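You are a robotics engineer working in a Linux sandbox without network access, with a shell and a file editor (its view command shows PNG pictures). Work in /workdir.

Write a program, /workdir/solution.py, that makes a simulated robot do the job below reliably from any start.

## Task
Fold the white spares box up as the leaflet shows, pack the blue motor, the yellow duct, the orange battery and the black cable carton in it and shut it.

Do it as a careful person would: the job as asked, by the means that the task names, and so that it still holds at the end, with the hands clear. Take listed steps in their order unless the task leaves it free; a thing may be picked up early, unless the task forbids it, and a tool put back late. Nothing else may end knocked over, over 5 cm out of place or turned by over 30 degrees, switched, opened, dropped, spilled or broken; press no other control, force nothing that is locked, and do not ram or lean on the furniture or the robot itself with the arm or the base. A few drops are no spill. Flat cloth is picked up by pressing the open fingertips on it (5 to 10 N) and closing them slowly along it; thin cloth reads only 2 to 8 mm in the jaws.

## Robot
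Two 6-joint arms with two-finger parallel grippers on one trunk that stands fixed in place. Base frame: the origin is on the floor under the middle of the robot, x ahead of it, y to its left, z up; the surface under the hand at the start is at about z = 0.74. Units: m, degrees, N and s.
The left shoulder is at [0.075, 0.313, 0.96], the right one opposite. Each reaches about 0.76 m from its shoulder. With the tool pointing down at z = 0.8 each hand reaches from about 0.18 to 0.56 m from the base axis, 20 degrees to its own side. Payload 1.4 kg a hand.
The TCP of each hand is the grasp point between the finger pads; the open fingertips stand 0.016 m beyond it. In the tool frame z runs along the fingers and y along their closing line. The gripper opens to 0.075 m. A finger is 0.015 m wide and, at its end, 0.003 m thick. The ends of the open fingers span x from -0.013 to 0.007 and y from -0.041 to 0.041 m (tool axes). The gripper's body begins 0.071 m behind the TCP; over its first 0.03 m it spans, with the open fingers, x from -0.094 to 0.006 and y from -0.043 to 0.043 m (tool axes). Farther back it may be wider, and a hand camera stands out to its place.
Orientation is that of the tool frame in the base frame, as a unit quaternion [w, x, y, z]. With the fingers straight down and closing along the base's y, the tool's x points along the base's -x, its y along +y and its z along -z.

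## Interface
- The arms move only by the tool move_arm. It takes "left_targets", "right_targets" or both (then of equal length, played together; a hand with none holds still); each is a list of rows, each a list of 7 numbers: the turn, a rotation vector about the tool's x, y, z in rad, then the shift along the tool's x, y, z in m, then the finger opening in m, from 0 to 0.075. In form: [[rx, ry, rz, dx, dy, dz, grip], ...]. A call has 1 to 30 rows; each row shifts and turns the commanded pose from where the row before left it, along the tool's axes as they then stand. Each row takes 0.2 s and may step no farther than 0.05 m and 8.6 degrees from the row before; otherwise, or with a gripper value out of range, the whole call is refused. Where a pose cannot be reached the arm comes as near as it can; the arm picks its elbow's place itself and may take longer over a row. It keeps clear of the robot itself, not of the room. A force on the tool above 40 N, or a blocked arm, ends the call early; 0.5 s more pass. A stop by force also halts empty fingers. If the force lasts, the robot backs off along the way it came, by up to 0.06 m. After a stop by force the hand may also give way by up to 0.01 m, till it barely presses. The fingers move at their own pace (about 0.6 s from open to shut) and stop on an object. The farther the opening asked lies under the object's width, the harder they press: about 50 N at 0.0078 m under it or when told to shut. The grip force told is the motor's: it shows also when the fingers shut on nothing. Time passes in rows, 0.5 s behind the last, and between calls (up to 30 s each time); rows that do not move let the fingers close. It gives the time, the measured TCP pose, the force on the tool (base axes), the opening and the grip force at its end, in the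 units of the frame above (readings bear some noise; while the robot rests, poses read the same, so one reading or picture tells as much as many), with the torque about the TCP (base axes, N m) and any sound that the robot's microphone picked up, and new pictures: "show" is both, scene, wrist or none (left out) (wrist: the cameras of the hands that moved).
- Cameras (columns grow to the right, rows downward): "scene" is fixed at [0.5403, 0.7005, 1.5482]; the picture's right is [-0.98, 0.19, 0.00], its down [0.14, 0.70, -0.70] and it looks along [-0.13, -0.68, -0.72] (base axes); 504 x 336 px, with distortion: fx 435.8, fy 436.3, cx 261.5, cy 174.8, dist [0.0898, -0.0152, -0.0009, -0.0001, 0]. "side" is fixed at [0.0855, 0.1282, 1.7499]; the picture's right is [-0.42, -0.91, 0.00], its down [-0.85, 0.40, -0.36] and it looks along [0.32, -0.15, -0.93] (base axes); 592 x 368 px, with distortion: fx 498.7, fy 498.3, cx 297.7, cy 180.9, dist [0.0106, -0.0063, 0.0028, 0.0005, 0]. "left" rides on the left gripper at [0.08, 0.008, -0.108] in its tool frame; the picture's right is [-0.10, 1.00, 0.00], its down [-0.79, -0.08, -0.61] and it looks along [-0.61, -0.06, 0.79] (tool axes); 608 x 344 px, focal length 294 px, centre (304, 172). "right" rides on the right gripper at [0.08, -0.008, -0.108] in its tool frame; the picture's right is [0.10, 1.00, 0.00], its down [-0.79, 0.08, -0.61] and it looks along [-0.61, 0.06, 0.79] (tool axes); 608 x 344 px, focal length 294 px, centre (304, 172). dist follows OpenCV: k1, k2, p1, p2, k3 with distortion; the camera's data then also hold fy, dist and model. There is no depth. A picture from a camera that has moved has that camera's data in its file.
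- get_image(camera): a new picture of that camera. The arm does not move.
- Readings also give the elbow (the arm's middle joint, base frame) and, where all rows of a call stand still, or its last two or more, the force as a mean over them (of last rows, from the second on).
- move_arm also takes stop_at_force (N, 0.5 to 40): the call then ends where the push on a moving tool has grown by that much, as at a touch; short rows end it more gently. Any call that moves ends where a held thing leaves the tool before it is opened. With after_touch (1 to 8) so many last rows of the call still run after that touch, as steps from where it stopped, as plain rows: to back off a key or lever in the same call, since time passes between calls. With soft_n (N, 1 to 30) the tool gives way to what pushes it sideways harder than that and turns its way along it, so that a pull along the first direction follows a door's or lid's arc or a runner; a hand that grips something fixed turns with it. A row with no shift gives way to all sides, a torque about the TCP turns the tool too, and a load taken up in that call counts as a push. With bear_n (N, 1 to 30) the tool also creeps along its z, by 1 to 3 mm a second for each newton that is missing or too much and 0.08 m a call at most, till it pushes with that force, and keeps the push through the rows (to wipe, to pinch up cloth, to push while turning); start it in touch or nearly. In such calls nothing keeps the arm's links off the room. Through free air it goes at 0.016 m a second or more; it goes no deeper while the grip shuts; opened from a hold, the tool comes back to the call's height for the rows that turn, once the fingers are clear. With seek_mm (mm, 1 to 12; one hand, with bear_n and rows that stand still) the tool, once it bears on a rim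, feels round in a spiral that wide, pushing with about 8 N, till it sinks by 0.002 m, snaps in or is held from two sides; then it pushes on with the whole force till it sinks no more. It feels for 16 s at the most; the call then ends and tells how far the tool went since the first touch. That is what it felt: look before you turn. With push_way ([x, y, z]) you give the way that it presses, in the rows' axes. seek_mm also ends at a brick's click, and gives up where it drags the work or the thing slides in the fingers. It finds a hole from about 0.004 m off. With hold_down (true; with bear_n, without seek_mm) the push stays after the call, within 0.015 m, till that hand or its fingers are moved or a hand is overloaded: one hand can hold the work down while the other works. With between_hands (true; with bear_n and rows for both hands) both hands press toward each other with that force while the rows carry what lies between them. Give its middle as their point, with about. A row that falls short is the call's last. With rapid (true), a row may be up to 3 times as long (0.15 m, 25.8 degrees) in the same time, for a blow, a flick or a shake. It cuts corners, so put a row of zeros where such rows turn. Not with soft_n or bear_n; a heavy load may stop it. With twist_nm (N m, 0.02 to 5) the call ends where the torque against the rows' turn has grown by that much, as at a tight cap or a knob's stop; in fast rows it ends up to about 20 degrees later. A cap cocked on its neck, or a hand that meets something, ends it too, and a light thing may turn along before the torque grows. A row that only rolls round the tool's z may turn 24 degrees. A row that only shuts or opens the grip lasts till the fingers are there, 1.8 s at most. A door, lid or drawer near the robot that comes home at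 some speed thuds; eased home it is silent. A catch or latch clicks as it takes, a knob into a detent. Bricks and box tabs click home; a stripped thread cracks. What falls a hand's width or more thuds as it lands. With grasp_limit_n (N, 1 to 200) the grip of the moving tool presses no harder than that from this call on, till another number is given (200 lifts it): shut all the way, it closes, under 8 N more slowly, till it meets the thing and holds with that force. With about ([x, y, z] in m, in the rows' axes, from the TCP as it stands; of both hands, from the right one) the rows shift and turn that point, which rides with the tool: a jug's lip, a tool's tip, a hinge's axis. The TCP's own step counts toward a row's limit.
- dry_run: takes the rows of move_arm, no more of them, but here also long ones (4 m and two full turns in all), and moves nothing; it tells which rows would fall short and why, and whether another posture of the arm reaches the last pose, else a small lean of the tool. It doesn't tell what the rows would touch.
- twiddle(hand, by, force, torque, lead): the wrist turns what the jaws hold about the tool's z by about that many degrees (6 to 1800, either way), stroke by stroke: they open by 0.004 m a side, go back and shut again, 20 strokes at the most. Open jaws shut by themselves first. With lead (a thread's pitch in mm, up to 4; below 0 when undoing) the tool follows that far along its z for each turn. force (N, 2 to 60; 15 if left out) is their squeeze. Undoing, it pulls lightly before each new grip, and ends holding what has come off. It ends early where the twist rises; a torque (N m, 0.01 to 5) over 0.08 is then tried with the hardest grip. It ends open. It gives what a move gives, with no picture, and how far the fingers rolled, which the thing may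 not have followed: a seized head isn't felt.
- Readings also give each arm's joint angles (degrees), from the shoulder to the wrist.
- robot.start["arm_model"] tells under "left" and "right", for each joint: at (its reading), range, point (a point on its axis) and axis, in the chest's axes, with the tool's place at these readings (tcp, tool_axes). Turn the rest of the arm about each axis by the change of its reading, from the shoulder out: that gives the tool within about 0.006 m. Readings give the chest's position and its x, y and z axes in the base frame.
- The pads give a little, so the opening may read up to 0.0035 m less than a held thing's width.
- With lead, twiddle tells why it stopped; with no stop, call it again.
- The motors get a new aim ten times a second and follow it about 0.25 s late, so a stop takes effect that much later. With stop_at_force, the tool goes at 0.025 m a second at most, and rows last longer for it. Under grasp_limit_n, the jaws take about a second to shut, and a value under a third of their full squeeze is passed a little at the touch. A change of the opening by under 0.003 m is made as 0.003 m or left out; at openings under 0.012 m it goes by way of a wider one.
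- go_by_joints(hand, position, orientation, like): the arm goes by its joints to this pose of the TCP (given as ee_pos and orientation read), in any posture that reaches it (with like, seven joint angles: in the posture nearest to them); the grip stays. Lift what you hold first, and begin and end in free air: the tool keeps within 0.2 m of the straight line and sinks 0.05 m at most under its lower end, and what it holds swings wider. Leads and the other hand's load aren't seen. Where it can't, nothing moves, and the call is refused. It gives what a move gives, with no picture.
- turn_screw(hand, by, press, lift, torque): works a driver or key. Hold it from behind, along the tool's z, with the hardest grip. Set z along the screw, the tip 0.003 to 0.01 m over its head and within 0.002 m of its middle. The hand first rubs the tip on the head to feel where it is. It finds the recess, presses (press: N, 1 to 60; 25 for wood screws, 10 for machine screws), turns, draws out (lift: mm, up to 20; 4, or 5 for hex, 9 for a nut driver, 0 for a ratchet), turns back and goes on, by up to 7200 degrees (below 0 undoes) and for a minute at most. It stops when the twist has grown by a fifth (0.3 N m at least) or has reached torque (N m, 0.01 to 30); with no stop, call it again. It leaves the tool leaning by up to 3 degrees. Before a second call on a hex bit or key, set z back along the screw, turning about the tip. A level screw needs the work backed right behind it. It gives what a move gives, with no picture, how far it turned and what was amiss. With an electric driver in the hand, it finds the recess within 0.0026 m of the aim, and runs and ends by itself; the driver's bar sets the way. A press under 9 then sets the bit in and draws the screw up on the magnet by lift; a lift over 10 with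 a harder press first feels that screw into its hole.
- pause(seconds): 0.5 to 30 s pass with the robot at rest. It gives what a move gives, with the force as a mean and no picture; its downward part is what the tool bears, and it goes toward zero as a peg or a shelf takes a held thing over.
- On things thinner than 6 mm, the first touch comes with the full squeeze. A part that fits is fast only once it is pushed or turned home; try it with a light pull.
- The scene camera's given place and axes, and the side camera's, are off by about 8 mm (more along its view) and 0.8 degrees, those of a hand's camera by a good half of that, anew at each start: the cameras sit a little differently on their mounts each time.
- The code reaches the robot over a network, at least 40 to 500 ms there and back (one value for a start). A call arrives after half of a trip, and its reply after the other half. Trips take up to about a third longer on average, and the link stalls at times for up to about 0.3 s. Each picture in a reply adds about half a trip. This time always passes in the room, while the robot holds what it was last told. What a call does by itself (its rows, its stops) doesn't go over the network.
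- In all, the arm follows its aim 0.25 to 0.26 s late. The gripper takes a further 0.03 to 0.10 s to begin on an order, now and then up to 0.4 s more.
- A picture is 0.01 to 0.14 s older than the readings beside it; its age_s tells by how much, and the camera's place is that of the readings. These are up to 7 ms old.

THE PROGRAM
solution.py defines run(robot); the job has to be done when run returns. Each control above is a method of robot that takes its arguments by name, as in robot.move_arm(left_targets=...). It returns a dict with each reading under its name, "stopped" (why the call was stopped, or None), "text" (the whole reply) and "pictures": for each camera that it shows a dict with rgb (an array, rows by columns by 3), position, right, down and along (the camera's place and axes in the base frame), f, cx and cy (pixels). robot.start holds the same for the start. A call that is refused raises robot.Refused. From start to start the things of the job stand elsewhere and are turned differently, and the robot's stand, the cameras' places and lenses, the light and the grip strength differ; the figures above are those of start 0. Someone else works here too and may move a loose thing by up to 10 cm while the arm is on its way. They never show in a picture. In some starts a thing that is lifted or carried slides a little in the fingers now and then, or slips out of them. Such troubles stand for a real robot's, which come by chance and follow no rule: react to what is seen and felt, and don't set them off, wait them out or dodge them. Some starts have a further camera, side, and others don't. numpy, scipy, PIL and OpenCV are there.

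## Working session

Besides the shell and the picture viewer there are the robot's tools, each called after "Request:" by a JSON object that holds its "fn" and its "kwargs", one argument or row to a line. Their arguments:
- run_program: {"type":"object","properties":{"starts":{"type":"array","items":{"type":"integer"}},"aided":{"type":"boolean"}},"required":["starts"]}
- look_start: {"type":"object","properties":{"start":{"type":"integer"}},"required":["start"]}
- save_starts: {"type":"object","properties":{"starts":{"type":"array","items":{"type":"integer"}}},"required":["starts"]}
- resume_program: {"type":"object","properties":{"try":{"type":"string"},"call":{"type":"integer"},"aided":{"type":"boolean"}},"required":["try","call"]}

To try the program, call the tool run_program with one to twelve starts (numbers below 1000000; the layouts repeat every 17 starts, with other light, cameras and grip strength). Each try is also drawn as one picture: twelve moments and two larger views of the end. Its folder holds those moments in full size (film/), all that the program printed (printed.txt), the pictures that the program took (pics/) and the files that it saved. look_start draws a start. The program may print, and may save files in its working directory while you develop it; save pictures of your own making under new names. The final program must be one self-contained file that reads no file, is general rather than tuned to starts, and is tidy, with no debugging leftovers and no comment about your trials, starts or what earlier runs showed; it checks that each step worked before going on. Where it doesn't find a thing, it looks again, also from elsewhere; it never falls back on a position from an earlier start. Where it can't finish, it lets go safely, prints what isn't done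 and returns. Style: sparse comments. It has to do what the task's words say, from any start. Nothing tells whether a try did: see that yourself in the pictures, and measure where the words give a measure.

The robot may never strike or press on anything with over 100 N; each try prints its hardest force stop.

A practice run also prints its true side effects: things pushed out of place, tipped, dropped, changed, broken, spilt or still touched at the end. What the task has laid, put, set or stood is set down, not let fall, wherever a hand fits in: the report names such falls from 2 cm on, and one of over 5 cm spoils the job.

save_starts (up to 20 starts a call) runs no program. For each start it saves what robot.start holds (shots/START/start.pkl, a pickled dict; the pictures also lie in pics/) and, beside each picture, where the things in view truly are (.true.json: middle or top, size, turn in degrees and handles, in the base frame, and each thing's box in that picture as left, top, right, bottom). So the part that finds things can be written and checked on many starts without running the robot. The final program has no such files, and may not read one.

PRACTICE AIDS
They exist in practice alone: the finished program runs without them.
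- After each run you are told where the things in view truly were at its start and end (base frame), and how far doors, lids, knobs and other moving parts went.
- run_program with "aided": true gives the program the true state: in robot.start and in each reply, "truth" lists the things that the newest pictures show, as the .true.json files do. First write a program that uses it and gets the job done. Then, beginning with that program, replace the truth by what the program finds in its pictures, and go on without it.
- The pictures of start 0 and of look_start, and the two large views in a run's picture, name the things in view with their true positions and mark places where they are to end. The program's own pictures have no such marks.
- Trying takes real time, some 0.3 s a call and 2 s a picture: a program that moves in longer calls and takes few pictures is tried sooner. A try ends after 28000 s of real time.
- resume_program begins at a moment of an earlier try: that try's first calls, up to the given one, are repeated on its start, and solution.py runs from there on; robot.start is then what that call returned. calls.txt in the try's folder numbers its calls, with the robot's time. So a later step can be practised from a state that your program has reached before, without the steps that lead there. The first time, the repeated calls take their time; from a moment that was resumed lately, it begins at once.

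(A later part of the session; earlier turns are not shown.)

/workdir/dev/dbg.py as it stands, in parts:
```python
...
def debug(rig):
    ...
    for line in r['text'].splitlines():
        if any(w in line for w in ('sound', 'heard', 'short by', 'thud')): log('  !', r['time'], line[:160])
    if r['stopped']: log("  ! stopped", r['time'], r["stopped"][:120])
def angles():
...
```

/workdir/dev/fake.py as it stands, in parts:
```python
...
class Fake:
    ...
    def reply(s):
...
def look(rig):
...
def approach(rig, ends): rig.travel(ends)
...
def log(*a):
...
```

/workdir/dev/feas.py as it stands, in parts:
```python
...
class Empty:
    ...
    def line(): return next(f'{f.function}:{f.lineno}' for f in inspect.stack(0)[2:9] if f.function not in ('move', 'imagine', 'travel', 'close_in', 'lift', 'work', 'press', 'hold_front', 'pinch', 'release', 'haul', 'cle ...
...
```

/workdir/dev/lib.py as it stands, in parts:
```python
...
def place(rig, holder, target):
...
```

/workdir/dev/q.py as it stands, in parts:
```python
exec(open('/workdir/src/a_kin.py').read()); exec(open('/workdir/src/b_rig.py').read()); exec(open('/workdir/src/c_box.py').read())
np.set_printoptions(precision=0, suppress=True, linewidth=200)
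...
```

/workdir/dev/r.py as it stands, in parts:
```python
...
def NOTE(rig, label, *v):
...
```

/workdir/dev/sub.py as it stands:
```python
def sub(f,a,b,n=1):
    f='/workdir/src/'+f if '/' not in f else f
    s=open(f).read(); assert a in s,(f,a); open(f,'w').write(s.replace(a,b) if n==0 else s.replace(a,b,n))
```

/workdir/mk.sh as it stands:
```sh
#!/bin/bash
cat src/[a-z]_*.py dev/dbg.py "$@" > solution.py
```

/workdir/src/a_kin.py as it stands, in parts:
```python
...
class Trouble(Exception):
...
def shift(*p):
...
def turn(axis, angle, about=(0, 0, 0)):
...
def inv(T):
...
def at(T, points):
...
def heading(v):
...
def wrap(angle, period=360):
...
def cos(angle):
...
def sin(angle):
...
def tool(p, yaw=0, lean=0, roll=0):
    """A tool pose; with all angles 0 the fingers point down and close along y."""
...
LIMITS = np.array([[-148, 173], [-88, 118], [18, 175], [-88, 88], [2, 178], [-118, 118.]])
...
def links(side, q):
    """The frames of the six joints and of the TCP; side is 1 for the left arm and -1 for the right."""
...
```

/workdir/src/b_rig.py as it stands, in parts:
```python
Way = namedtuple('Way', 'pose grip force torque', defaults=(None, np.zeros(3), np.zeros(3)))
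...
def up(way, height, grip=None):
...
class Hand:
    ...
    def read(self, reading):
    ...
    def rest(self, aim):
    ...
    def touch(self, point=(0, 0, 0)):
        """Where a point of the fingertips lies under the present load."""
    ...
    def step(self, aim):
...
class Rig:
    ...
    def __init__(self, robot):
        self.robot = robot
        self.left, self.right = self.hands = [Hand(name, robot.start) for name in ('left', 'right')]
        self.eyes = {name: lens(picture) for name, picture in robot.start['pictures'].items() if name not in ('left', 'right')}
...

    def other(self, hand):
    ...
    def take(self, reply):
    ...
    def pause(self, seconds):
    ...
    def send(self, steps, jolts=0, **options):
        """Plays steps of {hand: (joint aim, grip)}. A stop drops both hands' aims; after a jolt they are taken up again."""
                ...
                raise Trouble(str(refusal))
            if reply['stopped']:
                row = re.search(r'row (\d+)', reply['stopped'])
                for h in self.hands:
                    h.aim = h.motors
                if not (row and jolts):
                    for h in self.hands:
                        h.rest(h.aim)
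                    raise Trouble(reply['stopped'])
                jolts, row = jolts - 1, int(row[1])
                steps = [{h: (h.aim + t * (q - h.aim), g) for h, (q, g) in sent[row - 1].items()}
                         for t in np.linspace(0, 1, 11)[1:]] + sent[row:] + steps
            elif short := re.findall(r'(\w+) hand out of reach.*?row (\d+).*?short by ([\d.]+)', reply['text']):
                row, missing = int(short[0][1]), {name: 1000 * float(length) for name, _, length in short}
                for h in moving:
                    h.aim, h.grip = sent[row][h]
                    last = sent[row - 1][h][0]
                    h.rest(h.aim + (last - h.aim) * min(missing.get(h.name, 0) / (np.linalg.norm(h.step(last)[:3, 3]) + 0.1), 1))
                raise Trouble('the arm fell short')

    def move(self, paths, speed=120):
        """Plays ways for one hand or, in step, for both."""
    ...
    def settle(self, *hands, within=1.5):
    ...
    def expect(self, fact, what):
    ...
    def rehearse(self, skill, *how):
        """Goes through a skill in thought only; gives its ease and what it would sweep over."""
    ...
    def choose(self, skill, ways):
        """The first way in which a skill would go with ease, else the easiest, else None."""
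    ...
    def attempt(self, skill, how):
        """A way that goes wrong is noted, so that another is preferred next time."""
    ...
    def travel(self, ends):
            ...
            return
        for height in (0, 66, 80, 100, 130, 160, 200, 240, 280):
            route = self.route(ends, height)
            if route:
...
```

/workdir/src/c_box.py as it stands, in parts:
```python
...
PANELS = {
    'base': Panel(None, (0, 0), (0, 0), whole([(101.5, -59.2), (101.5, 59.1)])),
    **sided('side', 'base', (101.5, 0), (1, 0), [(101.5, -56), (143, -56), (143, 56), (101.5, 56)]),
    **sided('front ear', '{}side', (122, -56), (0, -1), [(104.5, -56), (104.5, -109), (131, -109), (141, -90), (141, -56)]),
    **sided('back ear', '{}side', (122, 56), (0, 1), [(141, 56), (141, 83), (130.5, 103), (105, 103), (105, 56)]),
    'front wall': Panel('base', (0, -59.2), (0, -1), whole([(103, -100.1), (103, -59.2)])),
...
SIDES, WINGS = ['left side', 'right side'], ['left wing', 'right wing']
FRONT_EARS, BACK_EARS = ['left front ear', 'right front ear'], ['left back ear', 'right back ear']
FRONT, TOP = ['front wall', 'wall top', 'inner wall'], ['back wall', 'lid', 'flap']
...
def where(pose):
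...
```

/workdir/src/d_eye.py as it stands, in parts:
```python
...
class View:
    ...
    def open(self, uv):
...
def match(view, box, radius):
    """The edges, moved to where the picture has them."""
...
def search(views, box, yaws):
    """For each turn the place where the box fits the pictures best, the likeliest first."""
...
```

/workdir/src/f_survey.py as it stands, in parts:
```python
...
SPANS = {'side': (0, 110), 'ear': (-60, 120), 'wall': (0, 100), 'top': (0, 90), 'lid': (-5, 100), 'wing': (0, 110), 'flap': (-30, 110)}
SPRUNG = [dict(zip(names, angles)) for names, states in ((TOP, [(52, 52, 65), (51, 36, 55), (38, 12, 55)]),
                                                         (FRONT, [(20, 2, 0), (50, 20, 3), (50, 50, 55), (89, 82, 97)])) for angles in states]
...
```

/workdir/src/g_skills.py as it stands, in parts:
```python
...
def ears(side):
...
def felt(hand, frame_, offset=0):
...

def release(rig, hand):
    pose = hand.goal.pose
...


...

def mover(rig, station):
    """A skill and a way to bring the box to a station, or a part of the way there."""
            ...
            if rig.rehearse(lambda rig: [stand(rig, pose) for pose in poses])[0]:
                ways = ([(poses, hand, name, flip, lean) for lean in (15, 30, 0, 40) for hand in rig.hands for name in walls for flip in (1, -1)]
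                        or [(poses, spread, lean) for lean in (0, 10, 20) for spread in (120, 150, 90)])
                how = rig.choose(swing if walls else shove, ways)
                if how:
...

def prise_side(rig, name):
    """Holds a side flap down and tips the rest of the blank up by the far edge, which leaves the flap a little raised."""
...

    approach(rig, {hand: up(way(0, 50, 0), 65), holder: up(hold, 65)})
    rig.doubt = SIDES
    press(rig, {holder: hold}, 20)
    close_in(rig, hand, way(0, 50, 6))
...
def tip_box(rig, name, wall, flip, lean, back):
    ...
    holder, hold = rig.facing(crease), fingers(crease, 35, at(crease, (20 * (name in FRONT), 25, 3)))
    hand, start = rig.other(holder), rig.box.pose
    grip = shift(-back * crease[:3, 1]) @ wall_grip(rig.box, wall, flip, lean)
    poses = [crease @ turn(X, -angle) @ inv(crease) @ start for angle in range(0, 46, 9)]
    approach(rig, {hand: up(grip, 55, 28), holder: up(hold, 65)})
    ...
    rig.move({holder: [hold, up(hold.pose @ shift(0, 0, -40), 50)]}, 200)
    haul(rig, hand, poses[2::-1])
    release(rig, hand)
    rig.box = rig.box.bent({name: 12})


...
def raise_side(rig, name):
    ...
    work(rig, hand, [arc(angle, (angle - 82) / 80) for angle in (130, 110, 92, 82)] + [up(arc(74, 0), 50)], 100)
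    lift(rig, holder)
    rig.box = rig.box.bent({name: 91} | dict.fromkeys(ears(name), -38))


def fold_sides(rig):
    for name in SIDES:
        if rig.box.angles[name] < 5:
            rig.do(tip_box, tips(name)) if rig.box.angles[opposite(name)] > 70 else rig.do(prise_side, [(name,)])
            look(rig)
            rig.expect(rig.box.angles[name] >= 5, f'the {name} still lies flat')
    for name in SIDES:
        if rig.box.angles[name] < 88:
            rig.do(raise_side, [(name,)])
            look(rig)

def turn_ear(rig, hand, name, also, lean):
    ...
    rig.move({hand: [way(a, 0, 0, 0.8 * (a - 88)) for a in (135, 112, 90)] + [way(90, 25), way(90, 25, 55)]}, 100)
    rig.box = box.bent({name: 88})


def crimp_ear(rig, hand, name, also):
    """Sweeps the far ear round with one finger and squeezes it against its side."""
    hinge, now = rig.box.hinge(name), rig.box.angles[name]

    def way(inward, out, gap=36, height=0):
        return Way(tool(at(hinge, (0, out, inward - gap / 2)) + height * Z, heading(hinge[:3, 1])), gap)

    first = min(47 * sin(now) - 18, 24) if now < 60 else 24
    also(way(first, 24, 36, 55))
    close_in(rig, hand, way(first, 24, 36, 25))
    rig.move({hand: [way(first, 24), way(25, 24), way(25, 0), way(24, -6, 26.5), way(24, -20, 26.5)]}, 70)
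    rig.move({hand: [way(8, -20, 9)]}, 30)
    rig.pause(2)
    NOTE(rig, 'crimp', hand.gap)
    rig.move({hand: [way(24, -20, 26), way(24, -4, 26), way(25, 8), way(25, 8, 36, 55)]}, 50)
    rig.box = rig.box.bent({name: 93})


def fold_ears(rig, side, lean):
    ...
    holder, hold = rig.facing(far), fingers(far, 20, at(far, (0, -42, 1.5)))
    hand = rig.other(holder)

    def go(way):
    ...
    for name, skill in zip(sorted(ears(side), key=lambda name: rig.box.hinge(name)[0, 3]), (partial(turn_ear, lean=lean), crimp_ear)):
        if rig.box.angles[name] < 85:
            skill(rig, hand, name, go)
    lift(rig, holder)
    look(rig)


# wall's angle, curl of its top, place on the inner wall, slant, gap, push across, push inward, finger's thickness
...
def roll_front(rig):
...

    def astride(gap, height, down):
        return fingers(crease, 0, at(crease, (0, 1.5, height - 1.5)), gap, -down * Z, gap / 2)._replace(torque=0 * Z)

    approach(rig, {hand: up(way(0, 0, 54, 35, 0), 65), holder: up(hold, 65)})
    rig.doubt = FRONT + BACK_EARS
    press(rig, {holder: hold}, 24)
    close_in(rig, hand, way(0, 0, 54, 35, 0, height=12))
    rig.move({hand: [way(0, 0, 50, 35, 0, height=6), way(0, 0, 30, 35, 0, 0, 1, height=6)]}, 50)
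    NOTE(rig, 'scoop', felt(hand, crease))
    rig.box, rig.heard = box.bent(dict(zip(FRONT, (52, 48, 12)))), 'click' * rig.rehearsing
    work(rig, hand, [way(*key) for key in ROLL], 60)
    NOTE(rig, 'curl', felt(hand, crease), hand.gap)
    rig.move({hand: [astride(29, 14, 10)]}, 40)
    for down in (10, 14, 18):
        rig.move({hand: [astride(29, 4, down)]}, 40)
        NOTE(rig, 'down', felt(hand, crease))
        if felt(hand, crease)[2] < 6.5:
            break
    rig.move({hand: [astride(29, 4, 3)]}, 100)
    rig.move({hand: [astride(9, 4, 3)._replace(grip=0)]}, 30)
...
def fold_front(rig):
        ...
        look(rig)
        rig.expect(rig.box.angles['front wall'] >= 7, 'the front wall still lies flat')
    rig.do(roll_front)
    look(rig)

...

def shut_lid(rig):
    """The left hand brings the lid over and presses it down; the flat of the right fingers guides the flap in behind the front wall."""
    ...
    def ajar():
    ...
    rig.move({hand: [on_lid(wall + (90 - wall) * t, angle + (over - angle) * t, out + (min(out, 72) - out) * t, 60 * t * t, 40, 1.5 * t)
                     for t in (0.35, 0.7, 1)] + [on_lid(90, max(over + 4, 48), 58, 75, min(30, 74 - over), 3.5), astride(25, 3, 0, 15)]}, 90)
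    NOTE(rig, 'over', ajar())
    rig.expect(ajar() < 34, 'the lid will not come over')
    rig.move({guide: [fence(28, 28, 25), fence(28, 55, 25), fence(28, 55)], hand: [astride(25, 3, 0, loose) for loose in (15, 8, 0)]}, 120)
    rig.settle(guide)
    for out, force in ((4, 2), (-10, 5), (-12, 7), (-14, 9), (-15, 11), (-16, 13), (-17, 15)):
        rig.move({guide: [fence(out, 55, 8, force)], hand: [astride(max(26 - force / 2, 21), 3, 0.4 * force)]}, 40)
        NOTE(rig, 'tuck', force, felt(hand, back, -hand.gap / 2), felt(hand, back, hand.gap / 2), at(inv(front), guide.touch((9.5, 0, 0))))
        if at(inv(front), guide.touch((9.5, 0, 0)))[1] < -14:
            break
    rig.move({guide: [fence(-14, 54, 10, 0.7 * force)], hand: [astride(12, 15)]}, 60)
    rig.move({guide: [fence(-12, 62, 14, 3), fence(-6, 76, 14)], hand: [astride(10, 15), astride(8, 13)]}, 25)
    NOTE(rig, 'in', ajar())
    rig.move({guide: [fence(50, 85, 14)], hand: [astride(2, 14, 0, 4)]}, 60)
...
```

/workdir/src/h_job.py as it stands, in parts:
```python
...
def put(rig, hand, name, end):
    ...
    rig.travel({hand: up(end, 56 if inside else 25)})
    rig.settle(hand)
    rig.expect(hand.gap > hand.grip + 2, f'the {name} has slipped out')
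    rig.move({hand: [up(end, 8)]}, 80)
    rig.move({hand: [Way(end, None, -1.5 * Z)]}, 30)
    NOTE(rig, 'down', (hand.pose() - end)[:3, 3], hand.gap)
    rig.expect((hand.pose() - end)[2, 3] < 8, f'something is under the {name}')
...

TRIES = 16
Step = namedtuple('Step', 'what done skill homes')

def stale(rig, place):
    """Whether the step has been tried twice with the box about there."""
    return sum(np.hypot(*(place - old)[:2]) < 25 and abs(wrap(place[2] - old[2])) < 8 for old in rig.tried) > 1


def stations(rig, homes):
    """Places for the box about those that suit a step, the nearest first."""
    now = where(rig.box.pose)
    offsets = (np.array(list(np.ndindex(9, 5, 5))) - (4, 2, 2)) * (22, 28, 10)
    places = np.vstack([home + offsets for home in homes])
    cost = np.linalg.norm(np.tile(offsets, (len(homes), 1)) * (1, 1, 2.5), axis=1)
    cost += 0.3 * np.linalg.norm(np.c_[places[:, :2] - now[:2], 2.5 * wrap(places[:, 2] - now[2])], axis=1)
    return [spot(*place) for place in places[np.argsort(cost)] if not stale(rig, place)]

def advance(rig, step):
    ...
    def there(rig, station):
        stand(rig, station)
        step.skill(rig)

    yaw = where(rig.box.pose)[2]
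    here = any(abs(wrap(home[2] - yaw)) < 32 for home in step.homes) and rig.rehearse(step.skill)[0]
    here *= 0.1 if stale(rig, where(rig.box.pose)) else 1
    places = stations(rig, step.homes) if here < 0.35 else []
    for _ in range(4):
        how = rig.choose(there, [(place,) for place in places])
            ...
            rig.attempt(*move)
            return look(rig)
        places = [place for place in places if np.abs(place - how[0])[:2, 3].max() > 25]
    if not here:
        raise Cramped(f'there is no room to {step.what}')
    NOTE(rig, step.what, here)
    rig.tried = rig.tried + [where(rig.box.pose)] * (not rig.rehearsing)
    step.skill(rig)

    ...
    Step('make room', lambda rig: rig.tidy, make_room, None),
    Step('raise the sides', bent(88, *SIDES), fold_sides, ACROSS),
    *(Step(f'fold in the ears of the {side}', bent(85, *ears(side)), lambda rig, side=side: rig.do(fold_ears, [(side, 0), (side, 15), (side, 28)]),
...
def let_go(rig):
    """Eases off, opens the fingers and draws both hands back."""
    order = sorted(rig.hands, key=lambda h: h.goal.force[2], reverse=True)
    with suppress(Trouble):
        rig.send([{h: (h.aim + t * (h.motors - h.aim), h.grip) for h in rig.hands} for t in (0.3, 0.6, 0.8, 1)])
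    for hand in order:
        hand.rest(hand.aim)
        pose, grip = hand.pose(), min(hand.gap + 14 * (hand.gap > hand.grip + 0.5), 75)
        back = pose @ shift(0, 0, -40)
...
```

```bash
cd /workdir; python3 - <<'EOF'
exec(open('/workdir/dev/sub.py').read())
# rig
sub('b_rig.py','''            if reply['stopped']:
                row = re.search(r'row (\\d+)', reply['stopped'])
                for h in self.hands:
                    h.aim = h.motors
                if not (row and jolts):
                    for h in self.hands:
                        h.rest(h.aim)
                    raise Trouble(reply['stopped'])
                jolts, row = jolts - 1, int(row[1])
                steps = [{h: (h.aim + t * (q - h.aim), g) for h, (q, g) in sent[row - 1].items()}
                         for t in np.linspace(0, 1, 11)[1:]] + sent[row:] + steps
            elif short := re.findall(r'(\\w+) hand out of reach.*?row (\\d+).*?short by ([\\d.]+)', reply['text']):
                row, missing = int(short[0][1]), {name: 1000 * float(length) for name, _, length in short}
                for h in moving:
                    h.aim, h.grip = sent[row][h]
                    last = sent[row - 1][h][0]
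                    h.rest(h.aim + (last - h.aim) * min(missing.get(h.name, 0) / (np.linalg.norm(h.step(last)[:3, 3]) + 0.1), 1))
                raise Trouble('the arm fell short')
''','''            if reply['stopped'] or 'now the measured' in reply['text']:
                row = re.search(r'row (\\d+)', reply['stopped'] or '')
                for h in self.hands:
                    h.aim = h.motors
                if not jolts:
                    raise Trouble(reply['stopped'] or 'the arm was stopped')
                jolts, row = jolts - 1, int(row[1]) if row else len(sent)
                steps = [{h: (h.aim + t * (q - h.aim), g) for h, (q, g) in sent[row - 1].items()}
                         for t in np.linspace(0, 1, 11)[1:]] + sent[row:] + steps
            elif short := re.search(r'out of reach.*?row (\\d+)', reply['text']):
                for h in moving:
                    h.aim, h.grip = sent[int(short[1]) - 1][h]
                raise Trouble('the arm fell short')

    def anchor(self, hand):
        """Sets a hand's aim where the hand is, whatever has become of the aim."""
        q = np.clip(hand.motors, LIMITS[:, 0] + 2, LIMITS[:, 1] - 2)
        pose = links(hand.side, q)[-1]
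        with suppress(self.robot.Refused):
            self.take(self.robot.go_by_joints(hand=hand.name, position=(pose[:3, 3] / 1000).tolist(), like=list(self.reply[hand.name + '_joint angles']),
                                              orientation=np.roll(Rotation.from_matrix(pose[:3, :3]).as_quat(), 1).tolist()))
            hand.aim = q
        hand.rest(hand.aim)
''')
sub('b_rig.py','''            return
        for height in (0, 66''','''            return
        for h in ends:
            if np.abs(h.aim - h.motors).max() > 2.5:
                NOTE(self, 'ADRIFT', h, h.aim - h.motors)
                self.anchor(h)
        for height in (0, 66''')
sub('b_rig.py','''        self.robot = robot
''','''        self.robot, self.reply = robot, robot.start
''')
sub('h_job.py','''    order = sorted(rig.hands, key=lambda h: h.goal.force[2], reverse=True)
    with suppress(Trouble):
        rig.send([{h: (h.aim + t * (h.motors - h.aim), h.grip) for h in rig.hands} for t in (0.3, 0.6, 0.8, 1)])
    for hand in order:
        hand.rest(hand.aim)
        pose''','''    order = sorted(rig.hands, key=lambda h: h.goal.force[2], reverse=True)
    for hand in order:
        rig.anchor(hand)
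    for hand in order:
        pose''')
sub('h_job.py','TRIES = 16','TRIES = 24')
sub('h_job.py','''def stale(rig, place):
    """Whether the step has been tried twice with the box about there."""
    return sum(np.hypot(*(place - old)[:2]) < 25 and abs(wrap(place[2] - old[2])) < 8 for old in rig.tried) > 1
''','''def stale(rig, place, within):
    """Whether the step has been begun three times with the box about there."""
    return sum(np.hypot(*(place - old)[:2]) < within and abs(wrap(place[2] - old[2])) < within / 3 for old in rig.tried) > 2
''')
sub('h_job.py','if not stale(rig, place)]','if not stale(rig, place, 40)]')
sub('h_job.py','''    yaw = where(rig.box.pose)[2]
    here = any(abs(wrap(home[2] - yaw)) < 32 for home in step.homes) and rig.rehearse(step.skill)[0]
    here *= 0.1 if stale(rig, where(rig.box.pose)) else 1
    places = stations(rig, step.homes) if here < 0.35 else []
''','''    now = where(rig.box.pose)
    here = any(abs(wrap(home[2] - now[2])) < 32 for home in step.homes) and rig.rehearse(step.skill)[0]
    here *= 0.1 if stale(rig, now, 22) else 1
    places = stations(rig, step.homes) if here < 0.35 else []
    rig.tried = rig.tried + [now] * (not rig.rehearsing)
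''')
sub('h_job.py','''    rig.tried = rig.tried + [where(rig.box.pose)] * (not rig.rehearsing)
    step.skill(rig)''','''    step.skill(rig)''')
sub('h_job.py',"Step('raise the sides', bent(88, *SIDES), fold_sides, ACROSS)","Step('raise the sides', bent(88, *SIDES), fold_sides, [(392, 10, -90), (425, 10, 90)])")

# prise
sub('g_skills.py','''    approach(rig, {hand: up(way(0, 50, 0), 65), holder: up(hold, 65)})
    rig.doubt = SIDES
''','''    for pose in [tipped(rig.box, name, angle) for angle in (18, 35, 0)]:
        stand(rig, pose)
    approach(rig, {hand: up(way(0, 50, 0), 65), holder: up(hold, 65)})
    rig.doubt = SIDES
''')
sub('g_skills.py','''def prise_side(rig, name):''','''def tipped(box, name, angle):
    """The box's pose when it is tipped about a panel's crease."""
    crease = box.hinge(name)
    return crease @ turn(X, -angle) @ inv(crease) @ box.pose


def prise_side(rig, name):''')
sub('g_skills.py','''    hand, start = rig.other(holder), rig.box.pose
    grip = shift(-back''','''    hand = rig.other(holder)
    grip = shift(-back''')
sub('g_skills.py','poses = [crease @ turn(X, -angle) @ inv(crease) @ start for angle in range(0, 46, 9)]','poses = [tipped(rig.box, name, angle) for angle in range(0, 46, 9)]')
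sub('g_skills.py','''    haul(rig, hand, poses[2::-1])
    release(rig, hand)
''','''    haul(rig, hand, poses[2::-1])
    lean_in(rig, hand, wall)
    release(rig, hand)
''')
sub('g_skills.py','''    rig.settle(hand)
    release(rig, hand)
''','''    rig.settle(hand)
    if name in SIDES:
        lean_in(rig, hand, name)
    release(rig, hand)
''')
sub('g_skills.py','''def release(rig, hand):''','''def lean_in(rig, hand, side):
    """A side stays as it is left, within some degrees; leaning out, it would lift its ears."""
    crease = rig.box.crease(side)
    rig.move({hand: [crease @ turn(X, 96 - rig.box.angles[side]) @ inv(crease) @ hand.goal.pose]}, 60)
    rig.box = rig.box.bent({side: 91})


def release(rig, hand):''')
sub('g_skills.py','''def mover(rig, station):''','''def swings(rig, poses, walls):
    return [(poses, hand, name, flip, lean) for lean in (15, 30, 0, 40) for hand in rig.hands for name in walls for flip in (1, -1)]


def mover(rig, station):''')
sub('g_skills.py','''                ways = ([(poses, hand, name, flip, lean) for lean in (15, 30, 0, 40) for hand in rig.hands for name in walls for flip in (1, -1)]
                        or [(poses, spread, lean) for lean in (0, 10, 20) for spread in (120, 150, 90)])
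''','''                ways = swings(rig, poses, walls) or [(poses, spread, lean) for lean in (0, 10, 20) for spread in (120, 150, 90)]
''')
# ears
sub('g_skills.py','''    rig.box = box.bent({name: 88})
''','''    rig.box = box.bent({name: 88, PANELS[name].parent: 88})
''')
sub('g_skills.py','''    hinge, now = rig.box.hinge(name), rig.box.angles[name]

    def way(inward, out, gap=36, height=0):
        return Way(tool(at(hinge, (0, out, inward - gap / 2)) + height * Z, heading(hinge[:3, 1])), gap)

    first = min(47 * sin(now) - 18, 24) if now < 60 else 24
    also(way(first, 24, 36, 55))
    close_in(rig, hand, way(first, 24, 36, 25))
    rig.move({hand: [way(first, 24), way(25, 24), way(25, 0), way(24, -6, 26.5), way(24, -20, 26.5)]}, 70)
    rig.move({hand: [way(8, -20, 9)]}, 30)
    rig.pause(2)
    NOTE(rig, 'crimp', hand.gap)
    rig.move({hand: [way(24, -20, 26), way(24, -4, 26), way(25, 8), way(25, 8, 36, 55)]}, 50)
    rig.box = rig.box.bent({name: 93})
''','''    side, now = PANELS[name].parent, rig.box.angles[name]
    hinge = rig.box.bent({side: 90}).hinge(name)

    def way(inward, out, gap=46, height=0):
        return Way(tool(at(hinge, (0, out, inward - gap / 2)) + height * Z, heading(hinge[:3, 1])), gap)

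    first = min(47 * sin(now), 16 * sin(now) / max(cos(now), 0.1), 42) - 18
    also(way(first, 24, 30, 55))
    close_in(rig, hand, way(first, 24, 30, 25))
    rig.move({hand: [way(first, 24, 30), way(25, 24), way(25, -6), way(24, -12, 26.5), way(24, -20, 26.5)]}, 70)
    NOTE(rig, 'round', felt(hand, hinge))
    rig.move({hand: [way(8, -20, 9)]}, 30)
    rig.pause(2)
    NOTE(rig, 'crimp', hand.gap)
    rig.move({hand: [way(24, -20, 26), way(30, -8, 26), way(27, -2, 34), way(25, 8, 36), way(25, 8, 36, 55)]}, 50)
    rig.box = rig.box.bent({name: 93, side: 91})
''')
sub('g_skills.py','''    lift(rig, holder)
    look(rig)


# wall's angle''','''    lift(rig, holder)
    look(rig)


def straighten_sides(rig):
    for side in SIDES:
        how = rig.box.angles[side] < 87 and rig.choose(swing, swings(rig, [rig.box.pose], [side]))
        if how:
            NOTE(rig, 'straighten', side)
            rig.attempt(swing, how)
            look(rig)


# wall's angle''')
sub('g_skills.py','''        rig.expect(rig.box.angles['front wall'] >= 7, 'the front wall still lies flat')
''','''        rig.expect(rig.box.angles['front wall'] >= 7, 'the front wall still lies flat')
    straighten_sides(rig)
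''')
sub('g_skills.py','''        if rig.box.angles[name] < 85:
            skill(rig, hand, name, go)
    lift(rig, holder)
    look(rig)
''','''        if rig.box.angles[name] < 85:
            skill(rig, hand, name, go)
    lift(rig, holder)
    look(rig)
    straighten_sides(rig)
''')
sub('g_skills.py','''def straighten_sides(rig):
    for side in SIDES:''','''def straighten(rig, sides):
    for side in sides:''')
sub('g_skills.py','''    look(rig)
    straighten_sides(rig)
''','''    look(rig)
    straighten(rig, [side])
''')
sub('g_skills.py','''    straighten_sides(rig)
''','''    straighten(rig, SIDES)
''')
EOF
grep -n "def roll_front" -A42 src/g_skills.py | head -5; cat dev/fake.py
```

```text
356:def roll_front(rig):
357-    """One finger raises the front wall and curls its end over, the other ends outside it; then both squeeze it home."""
358-    box, hand, holder = rig.box, rig.right, rig.left
359-    crease, back = box.hinge('front wall'), box.hinge('back wall')
360-    hold = fingers(back, 35, at(back, (-25, -44, 3)))
"""Kinematic stand-in with perfect skills. usage: fake.py [-v] starts..."""
import sys, pickle, os, json, glob, time, collections, numpy as np
from scipy.spatial.transform import Rotation as Ro
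os.makedirs(f'/tmp/fake/{os.getpid()}', exist_ok=True); os.chdir(f'/tmp/fake/{os.getpid()}')
exec(compile(open('/workdir/solution.py').read(), '/workdir/solution.py', 'exec'))
class Fake:
    class Refused(Exception): pass
    def __init__(s, n):
        s.n = n; s.start = pickle.load(open(f'/workdir/shots/{n}/start.pkl', 'rb')); s.t = 0; s.calls = 0
        s.start['truth'] = [t for f in glob.glob(f'/workdir/shots/{n}/pics/*.true.json') for t in json.load(open(f))['things']]
        s.r = dict(s.start, truth=None)
    def reply(s):
        for h in s.rig.hands:
            T = links(h.side, h.aim)[-1]; x, y, z, w = Ro.from_matrix(T[:3, :3]).as_quat()
            s.r[h.name + '_ee_pos'] = T[:3, 3] / 1000; s.r[h.name + '_orientation'] = [w, x, y, z]
        s.calls += 1
        return dict(s.r, time=round(s.t, 1), stopped=None, text='heard: click')
    def move_arm(s, **k):
        n = len(k.get('left_targets') or k.get('right_targets')); s.t += 0.2 * n + 0.8
        for side in ('left', 'right'):
            if k.get(side + '_targets'): s.r[side + '_finger_gap'] = k[side + '_targets'][-1][6] + 0.003 * bool(len(getattr(s.rig, side).load)) + 0.008 * (s.rig.stage == 5 and 'grasp_limit_n' in k and k[side + '_targets'][-1][6] == 0)
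        return s.reply()
    def pause(s, seconds): s.t += seconds + 0.3; return s.reply()
    def get_image(s, camera): s.t += 0.4; return s.reply()
init = Rig.__init__
def hook(self, robot): init(self, robot); robot.rig = self; RIG.append(self); self.heard = 'click'
Rig.__init__ = hook
_bias = Hand.bias
RIG = []
Hand.bias = lambda s, w, q: _bias(s, w, q) if RIG[-1].rehearsing else 0
Rig.expect = lambda *a: None
STICK[:] = 1e-3; BACKLASH[:] = 0
def fake_survey(rig):
    n = rig.robot.n; views = [rig.view(name, rig.robot.start['pictures'][name]) for name in rig.eyes]
    rig.box = true_box()
    rig.parts = {k: Part(k, spot(*1000 * np.array(TRUTH[k]['centre'][:2]), TRUTH[k]['yaw'])) for k in reversed(KINDS)}
    real = [f for f in sorted(glob.glob('/workdir/runs/*_start*/state_*.pkl')) if int(f.split('_start')[1].split('/')[0]) % 17 == n]
    if real:
        r = load(real[0])[0]; rig.room = r.room
    else:
        rig.room = Room(views, rig.box, rig.parts.values())
    rig.reply = rig.robot.reply()
JOB[0] = JOB[0]._replace(skill=fake_survey)
def look(rig):
    if not rig.rehearsing:
        rig.travel({hand: lookout(rig, hand, 0) for hand in rig.hands}); rig.pause(2.5); rig.doubt = ()
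def approach(rig, ends): rig.travel(ends)
def latch(rig, hand): rig.box, rig.doubt = rig.box.bent(ROLLED), ()
def sight(rig, hand, name):
    rig.pause(2); return rig.parts[name]
def save(*a): pass
verbose = '-v' in sys.argv

_let_go = let_go
def let_go(rig):
    _let_go(rig)
    if COUNT['troubles'] > 2: raise SystemExit
def log(*a):
    s = ' '.join(map(str, a))
    if verbose and any(w in s for w in ('move to', 'awkward', 'parked', '>>', 'near/right')) or verbose and any(st.what in s and '==' not in s for st in JOB): _print(s)
    if 'move to' in s: COUNT['moves'] += 1
    if 'parked' in s: COUNT['parks'] += 1
    if '>> Trying' in s: COUNT['troubles'] += 1; verbose or _print('    ', s)
    if '>> Trying' in s and verbose: _print('     ', collections.Counter(WHY[-300:]).most_common(4))
    if '>> Not done' in s: COUNT[s[13:40]] += 1
print = lambda *a: log('>>', *a)
if __name__ == '__main__':
    for n in [a for a in sys.argv[1:] if a != '-v']:
        COUNT = collections.Counter(); TRUTH.clear(); DBG['stage'] = 0; t0 = time.time()
        f = Fake(int(n)); run(f); _print(n, 'time', round(f.t), 'calls', f.calls, 'cpu', round(time.time() - t0), dict(COUNT), flush=True)
```

```bash
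cd /workdir; python3 - <<'EOF'
exec(open('/workdir/dev/sub.py').read())
sub('g_skills.py','''    def astride(gap, height, down):
        return fingers(crease, 0, at(crease, (0, 1.5, height - 1.5)), gap, -down * Z, gap / 2)._replace(torque=0 * Z)

    approach(rig, {hand: up(way(0, 0, 54, 35, 0), 65), holder: up(hold, 65)})
    rig.doubt = FRONT + BACK_EARS
    press(rig, {holder: hold}, 24)
    close_in(rig, hand, way(0, 0, 54, 35, 0, height=12))
    rig.move({hand: [way(0, 0, 50, 35, 0, height=6), way(0, 0, 30, 35, 0, 0, 1, height=6)]}, 50)
    NOTE(rig, 'scoop', felt(hand, crease))
    rig.box, rig.heard = box.bent(dict(zip(FRONT, (52, 48, 12)))), 'click' * rig.rehearsing
    work(rig, hand, [way(*key) for key in ROLL], 60)
    NOTE(rig, 'curl', felt(hand, crease), hand.gap)
    rig.move({hand: [astride(29, 14, 10)]}, 40)
    for down in (10, 14, 18):
        rig.move({hand: [astride(29, 4, down)]}, 40)
        NOTE(rig, 'down', felt(hand, crease))
        if felt(hand, crease)[2] < 6.5:
            break
''','''    def astride(gap, height, down, out=1.5):
        return fingers(crease, 0, at(crease, (0, out, height - 1.5)), gap, -down * Z, gap / 2)._replace(torque=0 * Z)

    raised, curled = box.angles['front wall'], box.angles['wall top'] + box.angles['inner wall']
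    entry = way(0, 0, 54, 35, 0, height=12) if raised < 35 else way(raised, curled, 27, 35, 0, height=-18)
    approach(rig, {hand: up(entry, 53), holder: up(hold, 65)})
    rig.doubt = FRONT + BACK_EARS
    press(rig, {holder: hold}, 24)
    close_in(rig, hand, entry)
    if raised < 35:
        rig.move({hand: [way(0, 0, 50, 35, 0, height=6), way(0, 0, 30, 35, 0, 0, 1, height=6)]}, 50)
    NOTE(rig, 'scoop', felt(hand, crease))
    rig.box, rig.heard = box.bent(dict(zip(FRONT, (52, 48, 12)))), 'click' * rig.rehearsing
    work(rig, hand, [way(max(wall, raised - 8), max(curl, curled - 8), *rest) for wall, curl, *rest in ROLL], 60)
    NOTE(rig, 'curl', felt(hand, crease), hand.gap)
    if felt(hand, crease)[2] > 38:
        rig.move({hand: [astride(44, 48, 2, 8), astride(40, 30, 8, 6)]}, 40)
        NOTE(rig, 'wide', felt(hand, crease))
    rig.move({hand: [astride(29, 14, 10)]}, 40)
    for down in (10, 14, 18):
        rig.move({hand: [astride(29, 4, down)]}, 40)
        NOTE(rig, 'down', felt(hand, crease))
        rig.expect(felt(hand, crease)[2] < 28, 'the inner wall will not go down')
        if felt(hand, crease)[2] < 6.5:
            break
''')
sub('g_skills.py','''astride(25, 3, 0, 15)]}, 90)
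    NOTE(rig, 'over', ajar())
    rig.expect(ajar() < 34, 'the lid will not come over')
    rig.move({guide: [fence(28, 28, 25), fence(28, 55, 25), fence(28, 55)], hand: [astride(25, 3, 0, loose) for loose in (15, 8, 0)]}, 120)
    rig.settle(guide)
    for out, force in ((4, 2), (-10, 5), (-12, 7), (-14, 9), (-15, 11), (-16, 13), (-17, 15)):
        rig.move({guide: [fence(out, 55, 8, force)], hand: [astride(max(26 - force / 2, 21), 3, 0.4 * force)]}, 40)
        NOTE(rig, 'tuck', force, felt(hand, back, -hand.gap / 2), felt(hand, back, hand.gap / 2), at(inv(front), guide.touch((9.5, 0, 0))))
        if at(inv(front), guide.touch((9.5, 0, 0)))[1] < -14:
            break
    rig.move({guide: [fence(-14, 54, 10, 0.7 * force)], hand: [astride(12, 15)]}, 60)
    rig.move({guide: [fence(-12, 62, 14, 3), fence(-6, 76, 14)], hand: [astride(10, 15), astride(8, 13)]}, 25)
''','''astride(28, 3, 0, 15)]}, 90)
    NOTE(rig, 'over', ajar())
    rig.expect(ajar() < 40, 'the lid will not come over')
    rig.move({guide: [fence(28, 28, 25), fence(28, 55, 25), fence(28, 55)], hand: [astride(28, 3, 0, loose) for loose in (15, 8, 0)]}, 120)
    rig.settle(guide)
    height, angle = 55, 27
    for out, force in TUCKS:
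        rig.move({guide: [fence(out, height, 8, force)], hand: [astride(angle - min(force / 2, 5), 3, 0.4 * force)]}, 40)
        _, y, z = at(inv(front), guide.touch((9.5, 0, 0)))
        NOTE(rig, 'tuck', force, 'ajar', ajar(), angle, felt(hand, back, hand.gap / 2), 'fence', y, z, height)
        if y < -14:
            break
        height += np.clip(0.7 * (52.5 - z), -6, 6) * (abs(52.5 - z) > 3.5)
        angle += np.clip(0.7 * (25.5 - ajar()), -5, 6) * (abs(25.5 - ajar()) > 3.5)
    rig.expect(y < -11, 'the flap will not go in')
    rig.move({guide: [fence(-14, height - 1, 10, 0.7 * force)], hand: [astride(12, 15)]}, 60)
    rig.move({guide: [fence(-12, height + 7, 14, 3), fence(-6, 76, 14)], hand: [astride(10, 15), astride(8, 13)]}, 25)
''')
sub('g_skills.py','''def shut_lid(rig):''','''# how far out from the front wall the guiding fingers go, and how hard they push
TUCKS = [(21, 0), (17, 0), (13, 0), (9, 1), (4, 2), (-10, 5), (-12, 7), (-14, 9), (-15, 11), (-16, 13), (-17, 15)]


def shut_lid(rig):''')
sub('f_survey.py','[(52, 52, 65), (51, 36, 55), (38, 12, 55)]','[(52, 52, 65), (52, 52, 35), (51, 36, 55), (38, 12, 55)]')
sub('/workdir/dev/dbg.py',"""        if any(w in line for w in ('sound', 'heard', 'short by', 'thud')): log('  !', r['time'], line[:160])""","""        if not re.match(r'(time|(left|right)_[a-z_ ]*|(left|right) joints allow[^:]*|chest \\w+|stopped[^:]*):', line) and 'mean' not in line[:60]: log('  !', r['time'], line[:260])""")
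EOF
sed -i 's/    def pause(s, seconds)/    def go_by_joints(s, **k): return s.reply()\n    def pause(s, seconds)/' dev/fake.py
./mk.sh; export OMP_NUM_THREADS=1 OPENBLAS_NUM_THREADS=1; sed -n 25,60p runs/073_start0/log.txt | grep -vE "^(left|right|chest|time)[_ :]" | cut -c1-100 | head; (timeout 560 python3 dev/fake.py 0 1 2 3 4 5 6 7 8 > /tmp/fa.txt 2>&1 &) ; timeout 560 python3 dev/fake.py 9 10 11 12 13 14 15 16; cat /tmp/fa.txt
```

```text
go 3.9 ('left', array([ 0. , -0. , -0. ,  0. , -0. , -0.1]), array([-0. , -0. ,  0.1])) ('right', ar
zero row 4.8 ('left', array([ 0. , -0. , -0. ,  0. , -0. , -0.1]), array([-0. , -0. ,  0.2])) ('righ
desynced 6.8 ('left', array([-0.2, -1.8, -5.4,  3.6, -3.9, -0.1]), array([ 3.1, -5.2, 24.9])) ('righ
9 time 717 calls 355 cpu 35 {'parks': 2, 'moves': 10}
10 time 717 calls 356 cpu 33 {'parks': 2, 'moves': 10}
11 time 701 calls 349 cpu 33 {'parks': 3, 'moves': 8}
12 time 691 calls 338 cpu 28 {'parks': 2, 'moves': 8}
13 time 666 calls 330 cpu 22 {'parks': 2, 'moves': 7}
14 time 678 calls 341 cpu 23 {'parks': 3, 'moves': 7}
15 time 700 calls 346 cpu 28 {'parks': 2, 'moves': 9}
     >> Trying to raise the sides: there is no room to raise the sides.
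     >> Trying to raise the sides: there is no room to raise the sides.
     >> Trying to raise the sides: there is no room to raise the sides.
16 time 9 calls 11 cpu 3 {'troubles': 3}
0 time 649 calls 317 cpu 22 {'moves': 8}
1 time 685 calls 339 cpu 23 {'parks': 2, 'moves': 8}
2 time 699 calls 349 cpu 26 {'parks': 3, 'moves': 8}
3 time 679 calls 338 cpu 25 {'parks': 2, 'moves': 8}
4 time 686 calls 341 cpu 26 {'parks': 3, 'moves': 7}
5 time 744 calls 378 cpu 39 {'parks': 4, 'moves': 10}
6 time 689 calls 339 cpu 24 {'parks': 2, 'moves': 8}
```

```bash
cd /workdir; export OMP_NUM_THREADS=1 OPENBLAS_NUM_THREADS=1; python3 dev/fake.py -v 16 | head -20;  cat /tmp/fa.txt | tail -3; grep -E "^  box|awkw|parked|move to" runs/072_start33/log.txt | head -8 | cut -c1-150; sed -n 1,60p dev/feas.py
```

```text
  box [336.  39.  -4.] off [0. 0. 0.] near/right 192 -272 {}
  0 awkward ()
>> Trying to raise the sides: there is no room to raise the sides.
      [('the box would touch something', 253), ('there is no room to prise side', 47)]
  4.8 awkward ()
>> Trying to raise the sides: there is no room to raise the sides.
      [('the box would touch something', 253), ('there is no room to prise side', 47)]
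  8.6 awkward ()
>> Trying to raise the sides: there is no room to raise the sides.
      [('the box would touch something', 253), ('there is no room to prise side', 47)]
>> debug stop
16 time 9 calls 11 cpu 3 {'troubles': 3}
5 time 744 calls 378 cpu 39 {'parks': 4, 'moves': 10}
6 time 689 calls 339 cpu 24 {'parks': 2, 'moves': 8}
7 time 726 calls 358 cpu 28 {'parks': 3, 'moves': 9}
  box [333.5  41.   -4.5] off [-2.5  2.  -0.5] near/right 192 -272 {'blue motor': [np.float64(0.65)], 'yellow duct': [np.float64(0.57)], 'orange batte
  80.6 awkward (black cable carton)
  127.9 parked black cable carton [ 464.  -220.    11.2]
  127.9 move to [392.  10.  90.] shove (120 10)
  144.4 move to [392.  10.  90.] shove (150 0)
  162.2 move to [392.  10.  90.] shove (150 0)
  180.0 move to [392.  10.  90.] shove (120 0)
  198.3 move to [392.  10.  90.] shove (150 10)
import sys, inspect
argv = sys.argv[1:]; sys.argv = sys.argv[:1]
exec(open('/workdir/dev/fake.py').read().split("\nif __name__")[0])
COUNT = collections.Counter()
class Empty:
    apart = np.full(GRID.shape[:2], 500.); bare = np.ones(GRID.shape[:2], bool); near = 100; right = -600
    def bears(s, p, spare=8): return (p[..., 0] > s.near + spare) & (p[..., 1] > s.right + spare)
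    def distance(s, p): return np.full(len(p), 500.)
def fresh(n=13):
    f = Fake(n); rig = RESUMED(f); fake_survey(rig); rig.room = Empty(); rig.parts = {}
    for h in rig.hands: h.goal = wide(h); h.q = h.aim = h.motors = h.joints(h.goal.pose)
    return rig
LAST = {}
_need = Rig.need
def need(self, ease, what):
    if ease < LAST.get('ease', 9):
        fr = [f for f in inspect.stack(0)[1:7] if f.function not in ('move', 'imagine', 'travel', 'close_in', 'lift', 'work', 'press', 'hold_front', 'pinch', 'release', 'haul')]
        LAST.update(ease=ease, what=f'{what[:18]}@{fr[0].function}:{fr[0].lineno}')
    _need(self, ease, what)
S0 = {}
S1 = dict(zip(SIDES, (9, 9)))
S2 = dict.fromkeys(SIDES, 91) | dict.fromkeys(ears(SIDES[0]) + ears(SIDES[1]), -38)
S3 = S2 | dict.fromkeys(ears(SIDES[0]) + ears(SIDES[1]), 84)
S4 = S3 | {'front wall': 12}
S5 = S3 | dict(zip(FRONT, (89.4, 82, 97)))
S6 = S5 | {'back wall': 45, 'lid': 11}
S7 = S6 | {WINGS[0]: 90}
S8 = S7 | {WINGS[1]: 90}
S9 = S8 | {'back wall': 34, 'lid': 8, 'flap': 52}
def chart(rig, state, skill, ways, xs, ys, yaws, why=True):
    whys = collections.Counter()
    Rig.need = need if why else _need
    _print('      ' + '   '.join(f'yaw {a:<4d}'.ljust(2 * len(ys)) for a in yaws), ' ys', list(ys))
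    for x in xs:
        row = []
        for a in yaws:
            cells = ''
            for y in ys:
                best, bw = -9, None
                for how in ways:
                    rig.box = Box(spot(x, y, a), state); LAST.clear()
                    e = rig.rehearse(skill, *how)[0]
                    if e + 1e-3 * LAST.get('ease', 0) > best: best, bw = e + 1e-3 * LAST.get('ease', 0), LAST.get('what')
                    if e >= 1: break
                cells += ' .' if best < 0.1 else ' #' if best > 0.95 else ' %d' % int(best * 10)
                if best < 0.95: whys[bw] += 1
            row.append(cells)
        _print('%4d' % x, '   '.join(row))
    _print('   ', whys.most_common(5))
CL = ['fingerA']*len(FINGER)+['fingerB']*len(FINGER)+['palm']*len(PALM)+['wrist']*(len(WRIST)+1)+['camera']*len(CAMERA)+['fore']*6
def detail(rig, state, place, skill, how, below=12):
    rig.box = Box(spot(*place), state); out = {}
    def line(): return next(f'{f.function}:{f.lineno}' for f in inspect.stack(0)[2:9] if f.function not in ('move', 'imagine', 'travel', 'close_in', 'lift', 'work', 'press', 'hold_front', 'pinch', 'release', 'haul', 'clearance', 'slack', '<genexpr>', '<lambda>'))
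    def rec(k, v, extra=''):
        if v < below:
            k = (line(), k)
            if v < out.get(k, (99,))[0]: out[k] = (round(v, 1), extra)
    _cl, _sl = Rig.clearance, Hand.slack
    def cl(self, postures, working=False):
        B = {h: np.vstack(h.body(*postures.get(h, ()))[:6]) for h in self.hands}; a, b = B.values()
```

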